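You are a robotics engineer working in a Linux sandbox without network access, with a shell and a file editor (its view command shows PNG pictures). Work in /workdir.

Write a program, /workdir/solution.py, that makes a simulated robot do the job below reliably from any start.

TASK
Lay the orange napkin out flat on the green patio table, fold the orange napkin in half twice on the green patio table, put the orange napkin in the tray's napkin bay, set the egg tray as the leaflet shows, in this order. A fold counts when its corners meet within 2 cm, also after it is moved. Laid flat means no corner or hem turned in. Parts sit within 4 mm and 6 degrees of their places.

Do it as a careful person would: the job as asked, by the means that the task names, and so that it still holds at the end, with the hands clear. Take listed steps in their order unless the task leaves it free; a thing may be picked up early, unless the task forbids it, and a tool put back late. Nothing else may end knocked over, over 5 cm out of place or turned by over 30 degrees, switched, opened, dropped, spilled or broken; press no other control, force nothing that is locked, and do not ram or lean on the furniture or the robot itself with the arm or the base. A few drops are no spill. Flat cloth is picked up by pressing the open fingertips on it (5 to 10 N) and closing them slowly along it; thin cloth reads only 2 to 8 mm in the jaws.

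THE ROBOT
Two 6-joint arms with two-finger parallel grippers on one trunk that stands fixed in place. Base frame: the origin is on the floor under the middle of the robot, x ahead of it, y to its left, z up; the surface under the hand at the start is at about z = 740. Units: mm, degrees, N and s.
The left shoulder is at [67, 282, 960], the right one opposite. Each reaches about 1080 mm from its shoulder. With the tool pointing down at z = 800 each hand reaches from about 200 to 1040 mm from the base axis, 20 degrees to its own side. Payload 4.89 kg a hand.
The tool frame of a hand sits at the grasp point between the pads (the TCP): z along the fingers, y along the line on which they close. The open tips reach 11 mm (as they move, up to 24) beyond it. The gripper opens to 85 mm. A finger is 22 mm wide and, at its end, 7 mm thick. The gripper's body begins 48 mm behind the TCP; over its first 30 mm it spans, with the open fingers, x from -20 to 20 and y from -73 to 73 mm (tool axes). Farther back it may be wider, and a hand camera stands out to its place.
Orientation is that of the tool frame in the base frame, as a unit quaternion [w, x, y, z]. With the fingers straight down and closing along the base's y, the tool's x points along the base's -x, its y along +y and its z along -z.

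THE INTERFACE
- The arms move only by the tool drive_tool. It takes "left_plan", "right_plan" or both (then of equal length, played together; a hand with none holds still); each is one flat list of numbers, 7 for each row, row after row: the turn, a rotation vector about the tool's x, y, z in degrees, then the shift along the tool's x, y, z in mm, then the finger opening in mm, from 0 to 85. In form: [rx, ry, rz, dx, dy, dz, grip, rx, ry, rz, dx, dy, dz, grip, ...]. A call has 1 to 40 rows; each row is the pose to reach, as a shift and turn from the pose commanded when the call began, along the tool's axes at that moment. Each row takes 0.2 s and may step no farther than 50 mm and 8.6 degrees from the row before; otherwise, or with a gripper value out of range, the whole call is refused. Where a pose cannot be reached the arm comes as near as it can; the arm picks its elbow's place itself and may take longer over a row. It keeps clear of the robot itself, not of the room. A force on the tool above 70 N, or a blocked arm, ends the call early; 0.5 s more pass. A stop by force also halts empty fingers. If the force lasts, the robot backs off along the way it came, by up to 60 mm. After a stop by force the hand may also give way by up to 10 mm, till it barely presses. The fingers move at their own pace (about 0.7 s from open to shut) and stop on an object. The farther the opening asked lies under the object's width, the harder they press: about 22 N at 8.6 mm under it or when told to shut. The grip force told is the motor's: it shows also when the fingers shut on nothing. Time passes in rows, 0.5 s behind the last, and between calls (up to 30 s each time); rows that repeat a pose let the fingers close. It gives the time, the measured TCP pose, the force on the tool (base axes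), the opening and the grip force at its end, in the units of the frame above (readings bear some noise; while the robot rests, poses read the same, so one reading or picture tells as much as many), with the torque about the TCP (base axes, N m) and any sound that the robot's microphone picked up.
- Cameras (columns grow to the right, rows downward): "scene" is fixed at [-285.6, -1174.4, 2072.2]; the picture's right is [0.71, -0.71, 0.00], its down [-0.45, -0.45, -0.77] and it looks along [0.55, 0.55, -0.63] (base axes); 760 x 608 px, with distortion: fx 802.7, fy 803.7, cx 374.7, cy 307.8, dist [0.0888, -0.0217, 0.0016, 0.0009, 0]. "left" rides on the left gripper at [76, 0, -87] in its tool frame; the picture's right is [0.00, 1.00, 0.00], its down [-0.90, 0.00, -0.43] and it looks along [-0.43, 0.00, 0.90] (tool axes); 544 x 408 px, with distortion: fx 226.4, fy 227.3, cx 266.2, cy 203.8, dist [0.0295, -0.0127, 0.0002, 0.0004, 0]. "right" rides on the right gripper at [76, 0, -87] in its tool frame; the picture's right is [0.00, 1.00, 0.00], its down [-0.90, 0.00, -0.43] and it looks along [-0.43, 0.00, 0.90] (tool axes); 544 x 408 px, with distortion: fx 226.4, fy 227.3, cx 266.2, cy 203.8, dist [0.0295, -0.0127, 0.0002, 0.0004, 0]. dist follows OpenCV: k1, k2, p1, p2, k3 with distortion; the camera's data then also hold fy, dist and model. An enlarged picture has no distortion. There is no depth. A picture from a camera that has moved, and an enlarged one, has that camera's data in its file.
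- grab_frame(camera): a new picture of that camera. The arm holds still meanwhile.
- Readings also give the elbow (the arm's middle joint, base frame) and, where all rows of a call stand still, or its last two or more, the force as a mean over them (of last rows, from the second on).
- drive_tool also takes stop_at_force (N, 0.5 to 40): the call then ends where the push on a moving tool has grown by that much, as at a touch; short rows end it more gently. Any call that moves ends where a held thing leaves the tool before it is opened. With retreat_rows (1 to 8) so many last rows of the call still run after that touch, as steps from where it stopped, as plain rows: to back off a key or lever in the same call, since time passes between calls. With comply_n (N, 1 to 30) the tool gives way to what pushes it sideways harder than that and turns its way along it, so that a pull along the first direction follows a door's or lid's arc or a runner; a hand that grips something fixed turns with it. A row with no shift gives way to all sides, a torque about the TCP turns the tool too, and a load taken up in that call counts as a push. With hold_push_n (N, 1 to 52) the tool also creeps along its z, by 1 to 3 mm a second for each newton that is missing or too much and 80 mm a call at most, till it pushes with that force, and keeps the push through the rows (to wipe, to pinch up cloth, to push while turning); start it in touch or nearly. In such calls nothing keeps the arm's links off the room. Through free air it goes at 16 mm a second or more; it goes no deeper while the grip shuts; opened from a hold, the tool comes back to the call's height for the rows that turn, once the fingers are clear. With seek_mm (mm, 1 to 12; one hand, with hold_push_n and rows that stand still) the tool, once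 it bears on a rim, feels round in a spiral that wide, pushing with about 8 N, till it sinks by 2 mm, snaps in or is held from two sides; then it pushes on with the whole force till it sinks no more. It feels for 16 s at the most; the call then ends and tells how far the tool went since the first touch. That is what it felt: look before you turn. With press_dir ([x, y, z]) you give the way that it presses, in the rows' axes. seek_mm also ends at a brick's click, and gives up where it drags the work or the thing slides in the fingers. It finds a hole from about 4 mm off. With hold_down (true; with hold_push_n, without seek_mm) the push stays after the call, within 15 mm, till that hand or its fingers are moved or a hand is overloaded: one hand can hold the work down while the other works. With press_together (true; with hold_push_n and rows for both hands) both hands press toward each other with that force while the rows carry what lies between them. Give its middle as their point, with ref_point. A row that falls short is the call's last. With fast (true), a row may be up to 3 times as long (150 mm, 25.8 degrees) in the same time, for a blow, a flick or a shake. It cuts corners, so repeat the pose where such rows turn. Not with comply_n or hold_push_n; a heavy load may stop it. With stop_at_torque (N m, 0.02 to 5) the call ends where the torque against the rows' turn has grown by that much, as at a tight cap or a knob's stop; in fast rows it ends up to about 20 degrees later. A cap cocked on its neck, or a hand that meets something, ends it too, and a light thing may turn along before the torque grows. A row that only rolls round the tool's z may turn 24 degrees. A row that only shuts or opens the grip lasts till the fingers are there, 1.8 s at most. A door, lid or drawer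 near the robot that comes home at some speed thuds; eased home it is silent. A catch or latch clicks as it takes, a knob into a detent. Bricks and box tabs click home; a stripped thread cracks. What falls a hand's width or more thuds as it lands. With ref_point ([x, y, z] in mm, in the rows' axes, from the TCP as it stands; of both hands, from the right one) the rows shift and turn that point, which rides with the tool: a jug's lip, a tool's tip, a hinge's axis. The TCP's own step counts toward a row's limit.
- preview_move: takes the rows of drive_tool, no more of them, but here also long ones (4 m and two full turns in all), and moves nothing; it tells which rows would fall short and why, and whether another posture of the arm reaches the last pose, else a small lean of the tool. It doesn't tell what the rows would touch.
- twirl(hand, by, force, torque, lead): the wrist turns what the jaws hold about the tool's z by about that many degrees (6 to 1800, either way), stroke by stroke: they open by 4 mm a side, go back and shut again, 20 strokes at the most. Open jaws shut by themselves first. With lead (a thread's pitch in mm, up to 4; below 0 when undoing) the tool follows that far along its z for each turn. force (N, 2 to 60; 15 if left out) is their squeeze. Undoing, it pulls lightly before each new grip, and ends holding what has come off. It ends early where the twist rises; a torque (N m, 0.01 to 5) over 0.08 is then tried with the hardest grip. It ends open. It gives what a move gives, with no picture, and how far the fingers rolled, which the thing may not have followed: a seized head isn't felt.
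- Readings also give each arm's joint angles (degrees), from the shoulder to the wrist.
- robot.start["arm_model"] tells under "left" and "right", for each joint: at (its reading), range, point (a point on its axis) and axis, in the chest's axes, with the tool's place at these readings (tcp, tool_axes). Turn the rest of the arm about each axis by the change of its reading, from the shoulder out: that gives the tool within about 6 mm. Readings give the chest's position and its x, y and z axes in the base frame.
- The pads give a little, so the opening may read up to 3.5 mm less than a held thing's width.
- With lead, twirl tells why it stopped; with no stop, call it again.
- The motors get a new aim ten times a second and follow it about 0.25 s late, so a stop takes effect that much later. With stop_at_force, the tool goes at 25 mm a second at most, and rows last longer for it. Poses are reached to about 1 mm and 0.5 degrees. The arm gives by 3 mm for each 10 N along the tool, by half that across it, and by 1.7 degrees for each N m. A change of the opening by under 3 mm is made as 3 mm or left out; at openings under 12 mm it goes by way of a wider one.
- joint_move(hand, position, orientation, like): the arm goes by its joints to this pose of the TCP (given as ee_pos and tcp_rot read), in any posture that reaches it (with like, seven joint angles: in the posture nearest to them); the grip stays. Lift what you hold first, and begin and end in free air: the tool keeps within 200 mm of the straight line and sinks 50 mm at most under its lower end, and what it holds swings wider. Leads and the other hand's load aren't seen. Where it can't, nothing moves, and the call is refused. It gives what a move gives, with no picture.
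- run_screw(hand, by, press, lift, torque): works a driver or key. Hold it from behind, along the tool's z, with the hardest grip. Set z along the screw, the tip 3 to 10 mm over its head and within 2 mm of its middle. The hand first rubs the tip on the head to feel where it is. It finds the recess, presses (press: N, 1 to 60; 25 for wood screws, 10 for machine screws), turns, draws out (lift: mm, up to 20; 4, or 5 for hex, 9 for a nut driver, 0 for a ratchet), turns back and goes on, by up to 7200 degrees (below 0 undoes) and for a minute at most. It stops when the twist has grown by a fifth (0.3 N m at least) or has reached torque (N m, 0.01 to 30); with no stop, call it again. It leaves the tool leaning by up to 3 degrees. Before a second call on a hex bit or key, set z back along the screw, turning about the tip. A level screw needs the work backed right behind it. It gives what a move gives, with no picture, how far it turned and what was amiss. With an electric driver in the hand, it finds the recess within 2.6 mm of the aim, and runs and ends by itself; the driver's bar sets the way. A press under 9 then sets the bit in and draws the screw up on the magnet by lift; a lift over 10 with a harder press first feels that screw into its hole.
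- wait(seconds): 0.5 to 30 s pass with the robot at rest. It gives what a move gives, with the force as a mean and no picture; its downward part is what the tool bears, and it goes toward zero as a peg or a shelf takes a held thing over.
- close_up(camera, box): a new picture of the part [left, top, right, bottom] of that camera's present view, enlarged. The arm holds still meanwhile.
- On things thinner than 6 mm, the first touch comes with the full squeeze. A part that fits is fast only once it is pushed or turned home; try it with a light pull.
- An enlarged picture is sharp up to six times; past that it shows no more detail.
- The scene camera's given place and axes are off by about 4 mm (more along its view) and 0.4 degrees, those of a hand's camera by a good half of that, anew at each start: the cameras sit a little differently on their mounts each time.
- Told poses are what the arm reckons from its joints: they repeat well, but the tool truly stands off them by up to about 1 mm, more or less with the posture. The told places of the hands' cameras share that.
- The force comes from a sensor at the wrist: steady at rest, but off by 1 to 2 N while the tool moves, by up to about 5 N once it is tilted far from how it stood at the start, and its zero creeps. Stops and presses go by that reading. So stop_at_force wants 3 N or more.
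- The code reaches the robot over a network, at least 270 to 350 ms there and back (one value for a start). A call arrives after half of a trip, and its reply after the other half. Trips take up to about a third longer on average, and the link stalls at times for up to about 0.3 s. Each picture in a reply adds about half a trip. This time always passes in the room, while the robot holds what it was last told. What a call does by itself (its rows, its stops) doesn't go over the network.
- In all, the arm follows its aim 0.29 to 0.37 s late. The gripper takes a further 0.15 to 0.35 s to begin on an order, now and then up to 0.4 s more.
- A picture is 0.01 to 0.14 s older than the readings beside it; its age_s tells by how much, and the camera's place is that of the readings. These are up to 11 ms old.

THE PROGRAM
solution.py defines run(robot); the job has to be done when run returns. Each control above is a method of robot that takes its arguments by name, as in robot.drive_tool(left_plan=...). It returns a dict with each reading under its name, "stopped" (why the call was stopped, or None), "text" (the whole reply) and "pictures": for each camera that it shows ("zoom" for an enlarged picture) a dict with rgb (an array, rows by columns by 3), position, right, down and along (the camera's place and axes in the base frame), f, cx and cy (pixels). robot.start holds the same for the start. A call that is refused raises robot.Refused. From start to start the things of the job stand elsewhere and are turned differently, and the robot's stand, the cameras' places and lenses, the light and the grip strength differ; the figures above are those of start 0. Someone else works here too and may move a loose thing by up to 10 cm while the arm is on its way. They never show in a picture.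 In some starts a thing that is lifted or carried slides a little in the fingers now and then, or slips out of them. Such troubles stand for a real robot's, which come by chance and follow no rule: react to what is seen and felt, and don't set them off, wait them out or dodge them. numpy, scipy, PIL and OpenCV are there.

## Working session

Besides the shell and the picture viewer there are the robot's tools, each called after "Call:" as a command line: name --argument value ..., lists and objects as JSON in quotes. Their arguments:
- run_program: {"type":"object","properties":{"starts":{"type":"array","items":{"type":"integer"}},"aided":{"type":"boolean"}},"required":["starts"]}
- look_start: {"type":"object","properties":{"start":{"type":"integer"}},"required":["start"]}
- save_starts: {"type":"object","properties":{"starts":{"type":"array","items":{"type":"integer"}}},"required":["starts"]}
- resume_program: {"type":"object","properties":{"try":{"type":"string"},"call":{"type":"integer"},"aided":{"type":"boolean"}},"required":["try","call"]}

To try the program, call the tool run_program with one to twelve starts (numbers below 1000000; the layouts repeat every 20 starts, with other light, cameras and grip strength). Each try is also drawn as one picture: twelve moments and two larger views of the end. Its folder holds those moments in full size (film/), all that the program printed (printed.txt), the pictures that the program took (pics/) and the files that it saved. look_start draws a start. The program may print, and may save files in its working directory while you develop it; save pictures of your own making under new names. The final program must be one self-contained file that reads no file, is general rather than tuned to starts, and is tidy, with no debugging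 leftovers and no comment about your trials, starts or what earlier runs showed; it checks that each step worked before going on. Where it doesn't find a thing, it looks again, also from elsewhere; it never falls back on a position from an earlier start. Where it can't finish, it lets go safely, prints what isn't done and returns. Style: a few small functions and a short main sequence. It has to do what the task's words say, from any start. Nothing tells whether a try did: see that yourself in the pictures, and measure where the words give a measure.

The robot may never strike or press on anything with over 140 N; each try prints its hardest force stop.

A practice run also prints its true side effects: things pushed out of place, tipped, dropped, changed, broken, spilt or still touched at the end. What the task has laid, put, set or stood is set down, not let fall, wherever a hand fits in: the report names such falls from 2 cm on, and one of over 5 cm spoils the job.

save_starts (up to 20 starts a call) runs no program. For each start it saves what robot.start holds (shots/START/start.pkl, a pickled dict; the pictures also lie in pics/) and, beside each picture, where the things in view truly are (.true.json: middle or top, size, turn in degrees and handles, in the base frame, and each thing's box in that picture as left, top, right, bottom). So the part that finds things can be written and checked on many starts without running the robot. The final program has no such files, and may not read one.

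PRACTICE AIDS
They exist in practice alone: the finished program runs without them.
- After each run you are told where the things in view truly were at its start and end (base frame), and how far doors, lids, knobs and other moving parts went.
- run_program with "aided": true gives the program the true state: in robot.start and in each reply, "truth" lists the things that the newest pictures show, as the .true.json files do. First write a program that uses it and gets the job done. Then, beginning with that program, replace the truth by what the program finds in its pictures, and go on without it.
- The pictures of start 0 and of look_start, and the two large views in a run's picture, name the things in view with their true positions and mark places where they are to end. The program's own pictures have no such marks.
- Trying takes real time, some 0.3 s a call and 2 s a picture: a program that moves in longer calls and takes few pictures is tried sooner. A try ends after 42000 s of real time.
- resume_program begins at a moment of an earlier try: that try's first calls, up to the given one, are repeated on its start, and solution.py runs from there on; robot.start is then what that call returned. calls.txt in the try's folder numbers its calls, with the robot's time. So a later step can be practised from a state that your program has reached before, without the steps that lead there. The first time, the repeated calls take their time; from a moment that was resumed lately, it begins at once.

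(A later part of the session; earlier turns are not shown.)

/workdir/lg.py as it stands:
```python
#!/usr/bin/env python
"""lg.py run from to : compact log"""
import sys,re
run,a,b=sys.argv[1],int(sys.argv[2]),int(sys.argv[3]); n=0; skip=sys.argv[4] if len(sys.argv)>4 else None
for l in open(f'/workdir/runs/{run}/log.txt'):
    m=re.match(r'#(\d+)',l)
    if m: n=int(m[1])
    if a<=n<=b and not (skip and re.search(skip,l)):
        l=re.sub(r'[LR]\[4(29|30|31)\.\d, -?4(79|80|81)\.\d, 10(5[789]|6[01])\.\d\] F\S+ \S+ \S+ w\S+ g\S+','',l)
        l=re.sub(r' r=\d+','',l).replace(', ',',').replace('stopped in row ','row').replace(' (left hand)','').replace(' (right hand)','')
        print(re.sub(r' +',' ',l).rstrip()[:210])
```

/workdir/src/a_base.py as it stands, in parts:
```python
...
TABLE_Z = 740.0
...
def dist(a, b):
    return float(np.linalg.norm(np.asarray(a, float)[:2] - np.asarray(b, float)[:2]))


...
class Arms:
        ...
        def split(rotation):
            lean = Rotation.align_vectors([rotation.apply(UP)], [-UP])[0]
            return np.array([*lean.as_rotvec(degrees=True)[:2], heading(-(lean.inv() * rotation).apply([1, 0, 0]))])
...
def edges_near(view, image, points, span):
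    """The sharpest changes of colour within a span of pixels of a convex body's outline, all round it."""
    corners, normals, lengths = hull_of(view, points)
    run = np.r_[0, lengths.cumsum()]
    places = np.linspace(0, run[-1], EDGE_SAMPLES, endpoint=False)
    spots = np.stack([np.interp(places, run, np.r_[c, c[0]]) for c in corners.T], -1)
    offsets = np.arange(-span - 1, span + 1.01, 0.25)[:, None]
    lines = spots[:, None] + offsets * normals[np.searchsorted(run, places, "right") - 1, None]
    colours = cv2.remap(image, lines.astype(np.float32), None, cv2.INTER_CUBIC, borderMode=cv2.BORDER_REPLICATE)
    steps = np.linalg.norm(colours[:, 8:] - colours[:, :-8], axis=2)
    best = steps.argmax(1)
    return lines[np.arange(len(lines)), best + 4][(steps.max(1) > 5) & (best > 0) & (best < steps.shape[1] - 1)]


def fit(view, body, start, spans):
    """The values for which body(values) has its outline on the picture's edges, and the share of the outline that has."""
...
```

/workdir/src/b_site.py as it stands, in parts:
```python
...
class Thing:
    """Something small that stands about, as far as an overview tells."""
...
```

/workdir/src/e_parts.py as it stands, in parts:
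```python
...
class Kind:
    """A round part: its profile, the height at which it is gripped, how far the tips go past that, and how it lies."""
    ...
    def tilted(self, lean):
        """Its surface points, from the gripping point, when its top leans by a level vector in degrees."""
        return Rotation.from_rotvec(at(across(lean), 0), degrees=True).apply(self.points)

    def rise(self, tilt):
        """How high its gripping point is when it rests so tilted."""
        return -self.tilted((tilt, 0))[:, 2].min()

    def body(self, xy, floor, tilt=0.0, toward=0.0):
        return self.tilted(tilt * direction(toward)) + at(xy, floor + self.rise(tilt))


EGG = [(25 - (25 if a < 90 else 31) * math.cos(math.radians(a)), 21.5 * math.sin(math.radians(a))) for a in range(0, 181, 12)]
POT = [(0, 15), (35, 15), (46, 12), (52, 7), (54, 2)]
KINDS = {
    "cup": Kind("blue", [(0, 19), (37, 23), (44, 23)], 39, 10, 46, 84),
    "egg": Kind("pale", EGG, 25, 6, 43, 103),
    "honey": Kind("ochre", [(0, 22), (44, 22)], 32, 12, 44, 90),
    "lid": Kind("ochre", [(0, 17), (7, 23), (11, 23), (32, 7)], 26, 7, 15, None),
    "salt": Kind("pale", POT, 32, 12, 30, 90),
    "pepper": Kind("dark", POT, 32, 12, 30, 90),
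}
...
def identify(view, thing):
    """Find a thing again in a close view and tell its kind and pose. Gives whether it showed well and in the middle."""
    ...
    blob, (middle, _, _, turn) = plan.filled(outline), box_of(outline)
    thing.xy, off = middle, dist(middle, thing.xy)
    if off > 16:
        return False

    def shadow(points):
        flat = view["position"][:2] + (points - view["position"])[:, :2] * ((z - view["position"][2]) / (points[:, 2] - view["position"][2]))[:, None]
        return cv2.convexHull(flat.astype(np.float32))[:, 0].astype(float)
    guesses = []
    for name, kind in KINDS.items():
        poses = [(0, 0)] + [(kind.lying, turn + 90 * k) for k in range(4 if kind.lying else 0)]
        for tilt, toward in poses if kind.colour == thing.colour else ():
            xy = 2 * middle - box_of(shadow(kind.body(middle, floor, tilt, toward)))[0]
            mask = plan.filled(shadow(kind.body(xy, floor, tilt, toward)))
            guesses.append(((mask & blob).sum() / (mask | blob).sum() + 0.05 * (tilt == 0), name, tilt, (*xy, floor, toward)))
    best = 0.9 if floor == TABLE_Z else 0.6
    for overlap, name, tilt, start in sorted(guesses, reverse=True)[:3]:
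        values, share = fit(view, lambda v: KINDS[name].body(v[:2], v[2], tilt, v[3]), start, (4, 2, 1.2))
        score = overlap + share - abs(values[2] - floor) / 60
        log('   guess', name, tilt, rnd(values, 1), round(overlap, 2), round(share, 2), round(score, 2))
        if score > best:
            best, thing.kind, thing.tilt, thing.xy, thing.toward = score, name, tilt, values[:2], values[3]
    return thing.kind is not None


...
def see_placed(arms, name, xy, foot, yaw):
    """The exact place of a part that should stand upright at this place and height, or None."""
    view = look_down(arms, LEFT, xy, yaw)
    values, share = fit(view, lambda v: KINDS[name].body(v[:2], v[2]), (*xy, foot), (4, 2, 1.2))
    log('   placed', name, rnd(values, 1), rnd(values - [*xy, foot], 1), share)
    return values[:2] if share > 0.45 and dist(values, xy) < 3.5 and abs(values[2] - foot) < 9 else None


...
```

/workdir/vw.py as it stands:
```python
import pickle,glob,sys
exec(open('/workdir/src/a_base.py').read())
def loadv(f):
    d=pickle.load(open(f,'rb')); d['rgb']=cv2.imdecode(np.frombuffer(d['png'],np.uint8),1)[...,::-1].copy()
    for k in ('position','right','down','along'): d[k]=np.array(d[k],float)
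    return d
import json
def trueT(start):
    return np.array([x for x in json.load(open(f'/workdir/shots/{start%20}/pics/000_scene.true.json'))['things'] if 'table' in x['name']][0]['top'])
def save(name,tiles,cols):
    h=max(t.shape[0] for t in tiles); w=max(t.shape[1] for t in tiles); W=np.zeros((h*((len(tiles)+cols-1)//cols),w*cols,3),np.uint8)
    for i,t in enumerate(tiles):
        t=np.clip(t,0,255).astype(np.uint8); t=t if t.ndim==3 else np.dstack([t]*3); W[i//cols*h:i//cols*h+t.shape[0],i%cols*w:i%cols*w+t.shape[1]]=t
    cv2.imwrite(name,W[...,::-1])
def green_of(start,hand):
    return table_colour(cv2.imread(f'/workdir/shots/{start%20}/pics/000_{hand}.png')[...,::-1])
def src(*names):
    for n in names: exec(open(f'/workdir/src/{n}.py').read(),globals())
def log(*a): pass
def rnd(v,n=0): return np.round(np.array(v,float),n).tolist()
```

View /workdir/v/a.png

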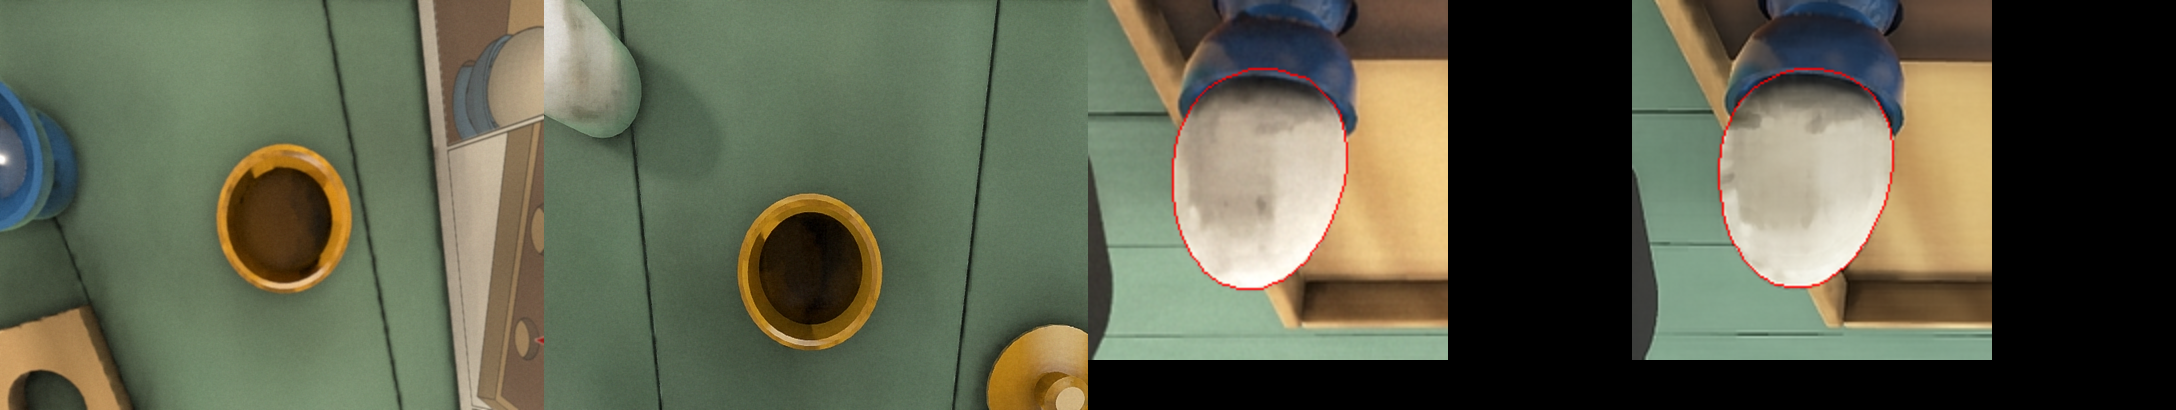

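```bash
cd /workdir; cat > ed.py <<'E'
def sub(f,a,b):
    f='/workdir/src/'+{'A':'a_base','B':'b_site','C':'c_cloth','D':'d_fold','P':'e_parts','M':'f_main'}.get(f,f)+'.py'
    s=open(f).read(); assert s.count(a)==1,(f,a,s.count(a)); open(f,'w').write(s.replace(a,b))
def subdef(f,name,new):
    import re
    f='/workdir/src/'+{'A':'a_base','B':'b_site','C':'c_cloth','D':'d_fold','P':'e_parts','M':'f_main'}.get(f,f)+'.py'
    s=open(f).read(); m=re.search(r'^(def|class) '+name+r'\b.*?(?=\n\n\n|\n?\Z)',s,re.S|re.M); assert m,name
    open(f,'w').write(s[:m.start()]+new.strip('\n')+s[m.end():] if new.strip() else s[:m.start()]+s[m.end():].lstrip('\n'))
E
python - <<'E'
from ed import *
sub('P','EGG = [(25 - (25 if a < 90 else 31) * math.cos(math.radians(a)), 21.5 * math.sin(math.radians(a))) for a in range(0, 181, 12)]',
 'EGG = [(28 * (1 - c), 21.2 * s * (1 + 0.15 * c) * (1 + 0.065 * c * c)) for c, s in map(direction, range(0, 181, 10))]')
sub('P','EGG, 25, 6, 43','EGG, 24, 6, 43')
sub('A','best = steps.argmax(1)','best = (steps * np.linspace(1, 2, steps.shape[1])).argmax(1)')
sub('P','''    guesses = []
    for name, kind in KINDS.items():
''','''    guesses, hollow = [], np.percentile(plan.light[blob], 15) < -0.75
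    for name, kind in KINDS.items():
''')
sub('P','if kind.colour == thing.colour else ():','if kind.colour == thing.colour and not (hollow and name == "lid") else ():')
E
cat > /tmp/a.py <<'E'
exec(open('vw.py').read()); src('b_site','e_parts')
L=[]
def log(*a): L.append(a)
import collections
R=collections.defaultdict(list)
names={'egg cup':'cup','boiled egg':'egg','honey pot':'honey','honey pot lid':'lid','salt pot':'salt','pepper pot':'pepper'}
for f in sorted(glob.glob('runs/016_start*/v*.pkl')):
    d=loadv(f)
    if d['who'][0]!='look_down' or d['who'][1]=='see_hole': continue
    s=int(f.split('start')[1].split('/')[0]); d['green']=green_of(s,d['cam'])
    tr=sorted([x for x in d['truth'] if 'tilt' in x and dist(x['centre'],d['position'])<25],key=lambda x:-x['centre'][2])
    if not tr: continue
    x=tr[0]; k=names[x['name']]
    if d['who'][1]=='see_placed':
        foot=x['centre'][2]-KINDS[k].height/2
        v,sh=fit(d,lambda v:KINDS[k].body(v[:2],v[2]),(*x['centre'][:2],foot),(4,2,1.2)); R['placed '+k].append((v[2]-foot,sh)); continue
    t=Thing(KINDS[k].colour,np.array(x['centre'][:2])+[3,-3]); L.clear(); ok=identify(d,t)
    if not ok or t.kind!=k or abs(t.tilt-x['tilt'])>15 or dist(t.xy,x['centre'])>7: print('BAD',f,x['name'],x['tilt'],ok,t.kind,t.xy-x['centre'][:2]); continue
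    L.sort(key=lambda a:-a[-1]); R[k+str(t.tilt)].append((L[0][3][2]-740,L[0][-2],L[0][-1]-L[1][-1]))
for k,v in R.items(): print(k,len(v),'min',rnd(np.min(v,0),2),'med',rnd(np.median(v,0),2),'max',rnd(np.max(v,0),2))
for s in (0,12,13,18):
    d=loadv(sorted(glob.glob(f'runs/016_start{s}/v*.pkl'))[-1])
    for x in d['truth']:
        if x['name']=='boiled egg':
            p=np.array(x['centre'])-[0,0,4]
            print(s,x['tilt'],[(rnd(v-[*p,-l0],1),rnd(sh,2)) for l0 in (0,20) for v,sh in [fit(d,lambda v:KINDS['egg'].tilted((0,l0+v[3]))+v[:3],(*p,0),(5,3,1.5,1.2))]])
k=KINDS['egg']; print([(t,round(k.rise(t)+4*math.cos(math.radians(t)),2)) for t in range(90,116,3)])
E
python /tmp/a.py
```

```text
BAD runs/016_start0/v036.pkl pepper pot 0 False None [-0.487854    4.46022034]
cup0 56 min [-8.7, 0.58, 0.26] med [1.25, 1.0, 0.97] max [6.2, 1.0, 1.12]
egg0 28 min [-6.4, 0.99, 0.74] med [0.75, 1.0, 0.92] max [3.6, 1.0, 1.0]
placed cup 17 min [-1.24, 0.68] med [1.08, 1.0] max [2.63, 1.0]
egg103 12 min [-1.9, 0.99, 0.49] med [0.35, 1.0, 0.78] max [2.7, 1.0, 0.94]
placed egg 8 min [-0.01, 1.0] med [0.53, 1.0] max [1.85, 1.0]
lid0 5 min [-6.6, 1.0, 0.47] med [0.5, 1.0, 0.53] max [1.7, 1.0, 0.54]
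pepper0 5 min [-17.8, 0.53, 0.57] med [-6.5, 0.78, 0.72] max [-0.8, 1.0, 0.88]
salt0 9 min [-1.0, 1.0, 1.25] med [1.3, 1.0, 1.41] max [1.7, 1.0, 1.56]
honey0 5 min [-0.7, 0.93, 0.7] med [0.9, 1.0, 0.86] max [1.4, 1.0, 0.88]
placed honey 2 min [0.92, 1.0] med [1.01, 1.0] max [1.1, 1.0]
placed lid 1 min [-0.41, 1.0] med [-0.41, 1.0] max [-0.41, 1.0]
0 1 [([-4.4, -1.7, 1.0, -0.7], 0.82), ([-4.8, -1.6, 1.1, -0.8], 0.81)]
0 2 [([-4.8, -3.1, 1.4, 2.4], 0.79), ([-5.0, -3.1, 1.4, 2.5], 0.79)]
12 1 [([-2.7, -1.6, -0.1, 0.9], 0.79), ([-2.8, -1.5, -0.1, 1.0], 0.78)]
12 2 [([-2.0, -2.4, -0.0, 1.1], 0.8), ([-2.0, -2.4, -0.0, 1.2], 0.8)]
13 1 [([-1.5, -0.0, 2.5, -0.3], 0.82), ([-1.5, -0.0, 2.5, -0.3], 0.81)]
13 1 [([-2.0, 1.3, 2.4, -0.3], 0.81), ([-2.0, 1.3, 2.4, -0.3], 0.82)]
18 2 [([-1.0, -0.2, 3.7, 0.6], 0.86), ([-1.1, -0.2, 3.8, 0.6], 0.84)]
18 2 [([0.3, 0.7, 2.0, 0.6], 0.8), ([0.2, 0.8, 2.1, 0.7], 0.81)]
[(90, np.float64(21.46)), (93, np.float64(21.18)), (96, np.float64(21.08)), (99, np.float64(20.94)), (102, np.float64(20.94)), (105, np.float64(20.94)), (108, np.float64(21.07)), (111, np.float64(21.21)), (114, np.float64(21.46))]
```

```bash
cd /workdir; python - <<'E'
from ed import *
sub('P','abs(values[2] - floor) / 60','abs(values[2] - floor) / 100')
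sub('P','best = 0.9 if floor == TABLE_Z else 0.6','best = 0.75')
sub('P','share > 0.45 and dist(values, xy) < 3.5 and abs(values[2] - foot) < 9','share > 0.35 and dist(values, xy) < 3.5 and -22 < values[2] - foot < 9')
E
cat > /tmp/a.py <<'E'
exec(open('vw.py').read()); src('b_site','e_parts')
log=print
for s,n in ((0,36),(1,18),(10,18),(18,27)):
    d=loadv(f'runs/016_start{s}/v{n:03d}.pkl'); d['green']=green_of(s,d['cam'])
    x=[x for x in d['truth'] if x['name']=='pepper pot'][0]; print(x['centre'],d['position'])
    t=Thing('dark',np.array(x['centre'][:2])+[3,-3]); print(identify(d,t),t.xy)
E
python /tmp/a.py; cat kin.py
```

```text
[705.0, -164.0, 767.0] [ 707.8 -156.   977. ]
   guess pepper 0 [705.0, -159.7, 731.6, 0.0] 0.49 0.32 0.73
   guess pepper 90 [703.0, -163.6, 741.9, 245.8] 0.25 0.22 0.45
   guess pepper 90 [706.7, -159.9, 752.6, 336.8] 0.24 0.28 0.4
False [ 704.512146   -159.53977966]
[445.0, -353.0, 767.0] [ 451.6 -354.3  977.5]
   guess pepper 0 [446.9, -355.3, 733.5, 0.0] 0.66 0.78 1.37
   guess pepper 90 [447.2, -354.2, 751.8, 249.8] 0.34 0.17 0.39
   guess pepper 90 [441.1, -352.3, 737.2, 151.4] 0.34 0.23 0.54
True [ 446.92830127 -355.25723217]
[586.0, -136.0, 767.0] [ 586.9 -139.3  976.1]
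   guess pepper 0 [585.2, -137.4, 726.7, 0.0] 0.62 0.77 1.25
   guess pepper 90 [585.3, -129.3, 740.2, 448.7] 0.33 0.14 0.47
   guess pepper 90 [584.5, -137.4, 734.3, 178.1] 0.32 0.18 0.44
True [ 585.16070041 -137.40099082]
[410.0, -83.0, 767.0] [407.6 -84.5 977. ]
   guess pepper 0 [408.6, -83.4, 735.5, 0.0] 0.64 0.79 1.38
   guess pepper 90 [407.8, -85.5, 754.7, 428.8] 0.33 0.19 0.37
   guess pepper 90 [408.8, -83.6, 743.6, 349.0] 0.33 0.2 0.49
True [408.6178525  -83.37194612]
import pickle, sys
exec(open('/workdir/src/a_base.py').read())
AM=pickle.load(open('/workdir/shots/0/start.pkl','rb'))['arm_model']
J=[0,1,3,4,5,6]
def fk(hand,q):
    m=AM[hand]; R=np.eye(3); t=np.zeros(3); pts=[]; axs=[]
    for k,j in enumerate(J):
        p=np.array(m['point'][j])+[0,0,960]; a=unit(m['axis'][j])
        pts.append(R@p+t); axs.append(R@a)
        r=Rotation.from_rotvec(a*math.radians(q[k]-m['at'][j])).as_matrix()
        t=R@(p-r@p)+t; R=R@r
    return R@(np.array(m['tcp'])+[0,0,960])+t, R@np.array(m['tool_axes']).T, pts, axs
def ik(hand,pos,rot,q=None):
    q=np.array([AM[hand]['at'][j] for j in J]) if q is None else np.array(q)
    G=rot.as_matrix()
    for _ in range(60):
        p,R,pts,axs=fk(hand,q)
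        e=np.r_[pos-p,300*Rotation.from_matrix(G@R.T).as_rotvec()]
        if np.linalg.norm(e)<0.3: break
        Jm=np.array([np.r_[np.cross(a,p-c),300*a] for a,c in zip(axs,pts)]).T
        d=np.degrees(np.linalg.solve(Jm.T@Jm+25*np.eye(6),Jm.T@e)); q=q+d*min(1,15/np.abs(d).max())
        q=np.clip(q,[AM[hand]['range'][j][0] for j in J],[AM[hand]['range'][j][1] for j in J])
    return q,np.linalg.norm(e)
def capsules(hand,q):
    p,R,pts,axs=fk(hand,q); inw=unit(pts[4]-pts[3]); x,y,z=R.T
    f=unit(pts[5]-pts[4])
    return [(pts[1],pts[2]+131*inw,56),(pts[2],pts[2]+131*inw,62),(pts[2],pts[3],45),(pts[3]-20*inw,pts[4],42),(pts[4]-20*f,pts[5],42),(pts[5]-20*z,p-115*z,42),
            (p-70*z-42*y,p-70*z+42*y,24),(p-50*z,p+12*z,13),(p-100*z+76*x,p-100*z+30*x,30)]
def clearance(ql,qr):
    def samp(c): return np.array([[*(a+s*(b-a)),r] for a,b,r in c for s in np.linspace(0,1,12)])
    A,B=samp(capsules(LEFT,ql)),samp(capsules(RIGHT,qr))
    D=np.linalg.norm(A[:,None,:3]-B[None,:,:3],axis=2)-A[:,None,3]-B[None,:,3]
    i,j=np.unravel_index(D.argmin(),D.shape); return D.min(),i//12,j//12
TS=[(830,20),(730,-80),(680,120),(780,20),(830,70),(880,-80),(780,120),(830,120),(680,70),(780,-30),(730,70),(730,-30),(880,120),(680,-80)]
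```

```bash
cd /workdir; python - <<'E'
from ed import *
sub('P','Kind("dark", POT, 32','Kind("dark", [(z, 0.9 * radius) for z, radius in POT], 32')
E
python /tmp/a.py | grep -v " 90 "; ./lg.py 007_start19 28 38 | cut -c1-190; echo; ./lg.py 013_start19 1 20 | cut -c1-190; cat fake.py | head -30
```

```text
[705.0, -164.0, 767.0] [ 707.8 -156.   977. ]
   guess pepper 0 [705.2, -159.4, 752.1, 0.0] 0.59 0.33 0.8
True [ 705.20499387 -159.35929479]
[445.0, -353.0, 767.0] [ 451.6 -354.3  977.5]
   guess pepper 0 [447.4, -355.2, 754.3, 0.0] 0.79 0.8 1.45
True [ 447.39288151 -355.15858312]
[586.0, -136.0, 767.0] [ 586.9 -139.3  976.1]
   guess pepper 0 [585.3, -137.6, 748.3, 0.0] 0.76 0.74 1.43
True [ 585.33325689 -137.59652912]
[410.0, -83.0, 767.0] [407.6 -84.5 977. ]
   guess pepper 0 [408.5, -83.5, 756.1, 0.0] 0.76 0.8 1.4
True [408.5342752  -83.49129893]
#28 see_napkin close_up [[394,-143,745],[692,-105,755],[696,165,752],[399,169,741]] 0.96 755.0
area 1.074 [(394,-141,89),(709,-119,111),(704,167,92),(403,171,91)]
#29 pinch t=91.0 L[411.0,153.9,770.1] F[0.3,0.2,0.5] w36.4 g0.0 R[402.2,-127.3,770.0] F[0.5,0.2,-0.2] w36.4 g0.0
#30 pinch t=92.7 L[410.4,154.9,764.3] F[-0.3,-0.6,1.2] w36.4 g0.1 STOP row4: touch
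#31 pinch t=94.4 R[402.2,-127.0,764.6] F[0.3,0.0,1.0] w36.4 g0.0 STOP row4: touch
#32 pinch t=97.3 L[428.1,154.6,765.2] F[-2.5,0.1,8.2] w2.3 g5.5 R[419.9,-126.1,765.6] F[-0.9,0.6,5.3] w2.0 g21.2
#33 lay_across t=100.3 L[487.3,137.8,1086.6] F[-0.2,-0.2,-0.4] w2.3 g5.7 R[487.2,-108.5,1086.8] F[0.2,-0.4,-0.7] w2.0 g20.5
#34 lay_across t=102.3 L[485.1,155.6,1089.9] F[0.2,-0.8,0.1] w2.3 g5.7 R[485.2,-126.0,1090.2] F[0.9,0.9,-0.6] w2.0 g19.9
#35 lay_across t=109.0 L[684.3,149.0,771.6] F[-0.1,0.3,0.6] w2.3 g5.4 R[686.3,-119.3,773.2] F[-0.3,0.0,-0.5] w2.0 g21.0
#36 slide_off t=112.1 L[723.6,148.8,871.8] F[-0.4,0.0,0.1] w30.4 g0.0 R[725.6,-119.3,873.2] F[0.3,0.2,-0.7] w30.1 g0.0
#37 see_napkin t=115.9 L[649.5,-4.3,1161.5] F[0.3,-0.2,0.1] w85.1 g0.1
#38 see_napkin close_up [[699,-137,754],[397,-137,741],[396,178,741],[690,165,754]] 0.96 754.0
area 1.078 [(401,-136,91),(703,-135,89),(699,169,93),(397,179,87)]
FLAT

#1 __init__ grab_frame [[685,-136,748],[397,-137,741],[396,178,741],[684,161,747]] 0.93 763.0
#2 __init__ grab_frame [[685,-136,748],[397,-137,741],[396,178,741],[684,161,747]] 0.93 763.0
#3 __init__ grab_frame [[685,-136,748],[397,-137,741],[396,178,741],[684,161,747]] 0.93 763.0
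#4 run t=112.8 L[684.0,148.9,767.5] F[0.0,-0.1,0.5] w16.4 g0.0 R[685.8,-119.4,768.8] F[0.2,-0.1,-0.2] w16.0 g0.0
#5 lift t=114.2 L[684.4,149.2,857.5] F[-0.7,-0.4,0.0] w16.4 g0.0 R[685.8,-119.4,858.3] F[0.2,-0.2,-0.6] w16.0 g0.1
#6 wipe t=116.0 L[664.1,157.8,774.7] F[-0.2,-0.1,0.6] w0.0 g15.5 R[666.7,-128.3,774.6] F[0.3,0.4,-0.6] w0.0 g16.4
#7 wipe t=119.0 L[694.1,158.3,765.4] F[-0.8,-0.2,1.3] w0.0 g15.4 R[696.2,-128.3,765.6] F[-0.6,0.0,0.9] w0.0 g16.9
#8 lift t=120.5 L[693.4,158.4,854.6] F[0.1,0.1,0.1] w0.0 g15.4 R[696.3,-128.2,854.8] F[0.6,0.0,-0.7] w0.0 g16.6
#9 see_napkin t=124.2 R[647.4,-39.7,1162.6] F[0.3,0.2,-0.9] w84.8 g0.0
#10 see_napkin close_up [[707,-137,752],[397,-137,741],[396,178,741],[702,166,753]] 0.97 753.0
area 0.984 [(393,-131,91),(703,-132,90),(702,173,94),(391,184,89),(390,144,115)] rect [[387,-135],[705,-135],[705,185],[387,185]]
L 318.0
#11 pinch t=129.1 L[695.9,169.8,767.1] F[-0.5,-0.2,0.5] w36.7 g0.0 R[697.5,-117.0,771.0] F[0.0,0.1,-0.1] w36.0 g0.1
#12 pinch t=130.7 L[697.3,169.5,764.2] F[-0.2,0.0,1.1] w36.7 g0.1 STOP row3: touch
#13 pinch t=132.6 R[697.4,-117.2,764.7] F[0.7,0.1,0.4] w36.4 g0.1 STOP row4: touch
#14 pinch t=135.4 L[679.3,167.6,765.5] F[1.7,0.3,6.0] w2.9 g5.0 R[680.2,-118.1,766.7] F[1.8,-0.6,9.0] w1.6 g20.5
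#15 fold t=142.6 L[392.1,168.5,766.3] F[-1.2,-1.4,0.7] w1.6 g2.7 R[391.0,-118.5,765.0] F[-0.6,0.2,0.5] w1.6 g21.4
#16 release t=144.2 L[391.9,168.5,766.8] F[-0.9,-1.1,2.6] w11.5 g0.0 R[390.9,-118.6,765.5] F[-0.8,0.3,2.4] w11.5 g0.0
#17 release t=146.8 L[356.2,168.4,867.0] F[-0.1,-0.7,-0.3] w11.5 g0.1 R[355.2,-117.7,865.9] F[-0.1,-0.1,-0.6] w11.5 g0.0
#18 see_napkin t=150.6 R[649.3,-41.6,1162.3] F[0.1,0.0,-0.9] w85.1 g0.1
#19 see_napkin close_up [[401,-137,744],[394,-138,741],[399,178,741],[398,167,745]] 0.51 754.0
area 0.461 [(390,-133,89),(545,-135,114),(546,-56,109),(529,-50,116),(546,-11,87),(548,30,83),(533,29,128),(549,158,128),(545,184,129),(444,183,111),(436,183,122),(393,183,92),(392,158,128),
#20 pinch2 t=155.4 L[394.2,149.1,774.5] F[0.0,-0.5,0.4] w35.6 g0.0
"""offline smoke test: fake robot which replays stored pictures, only to catch exceptions"""
```

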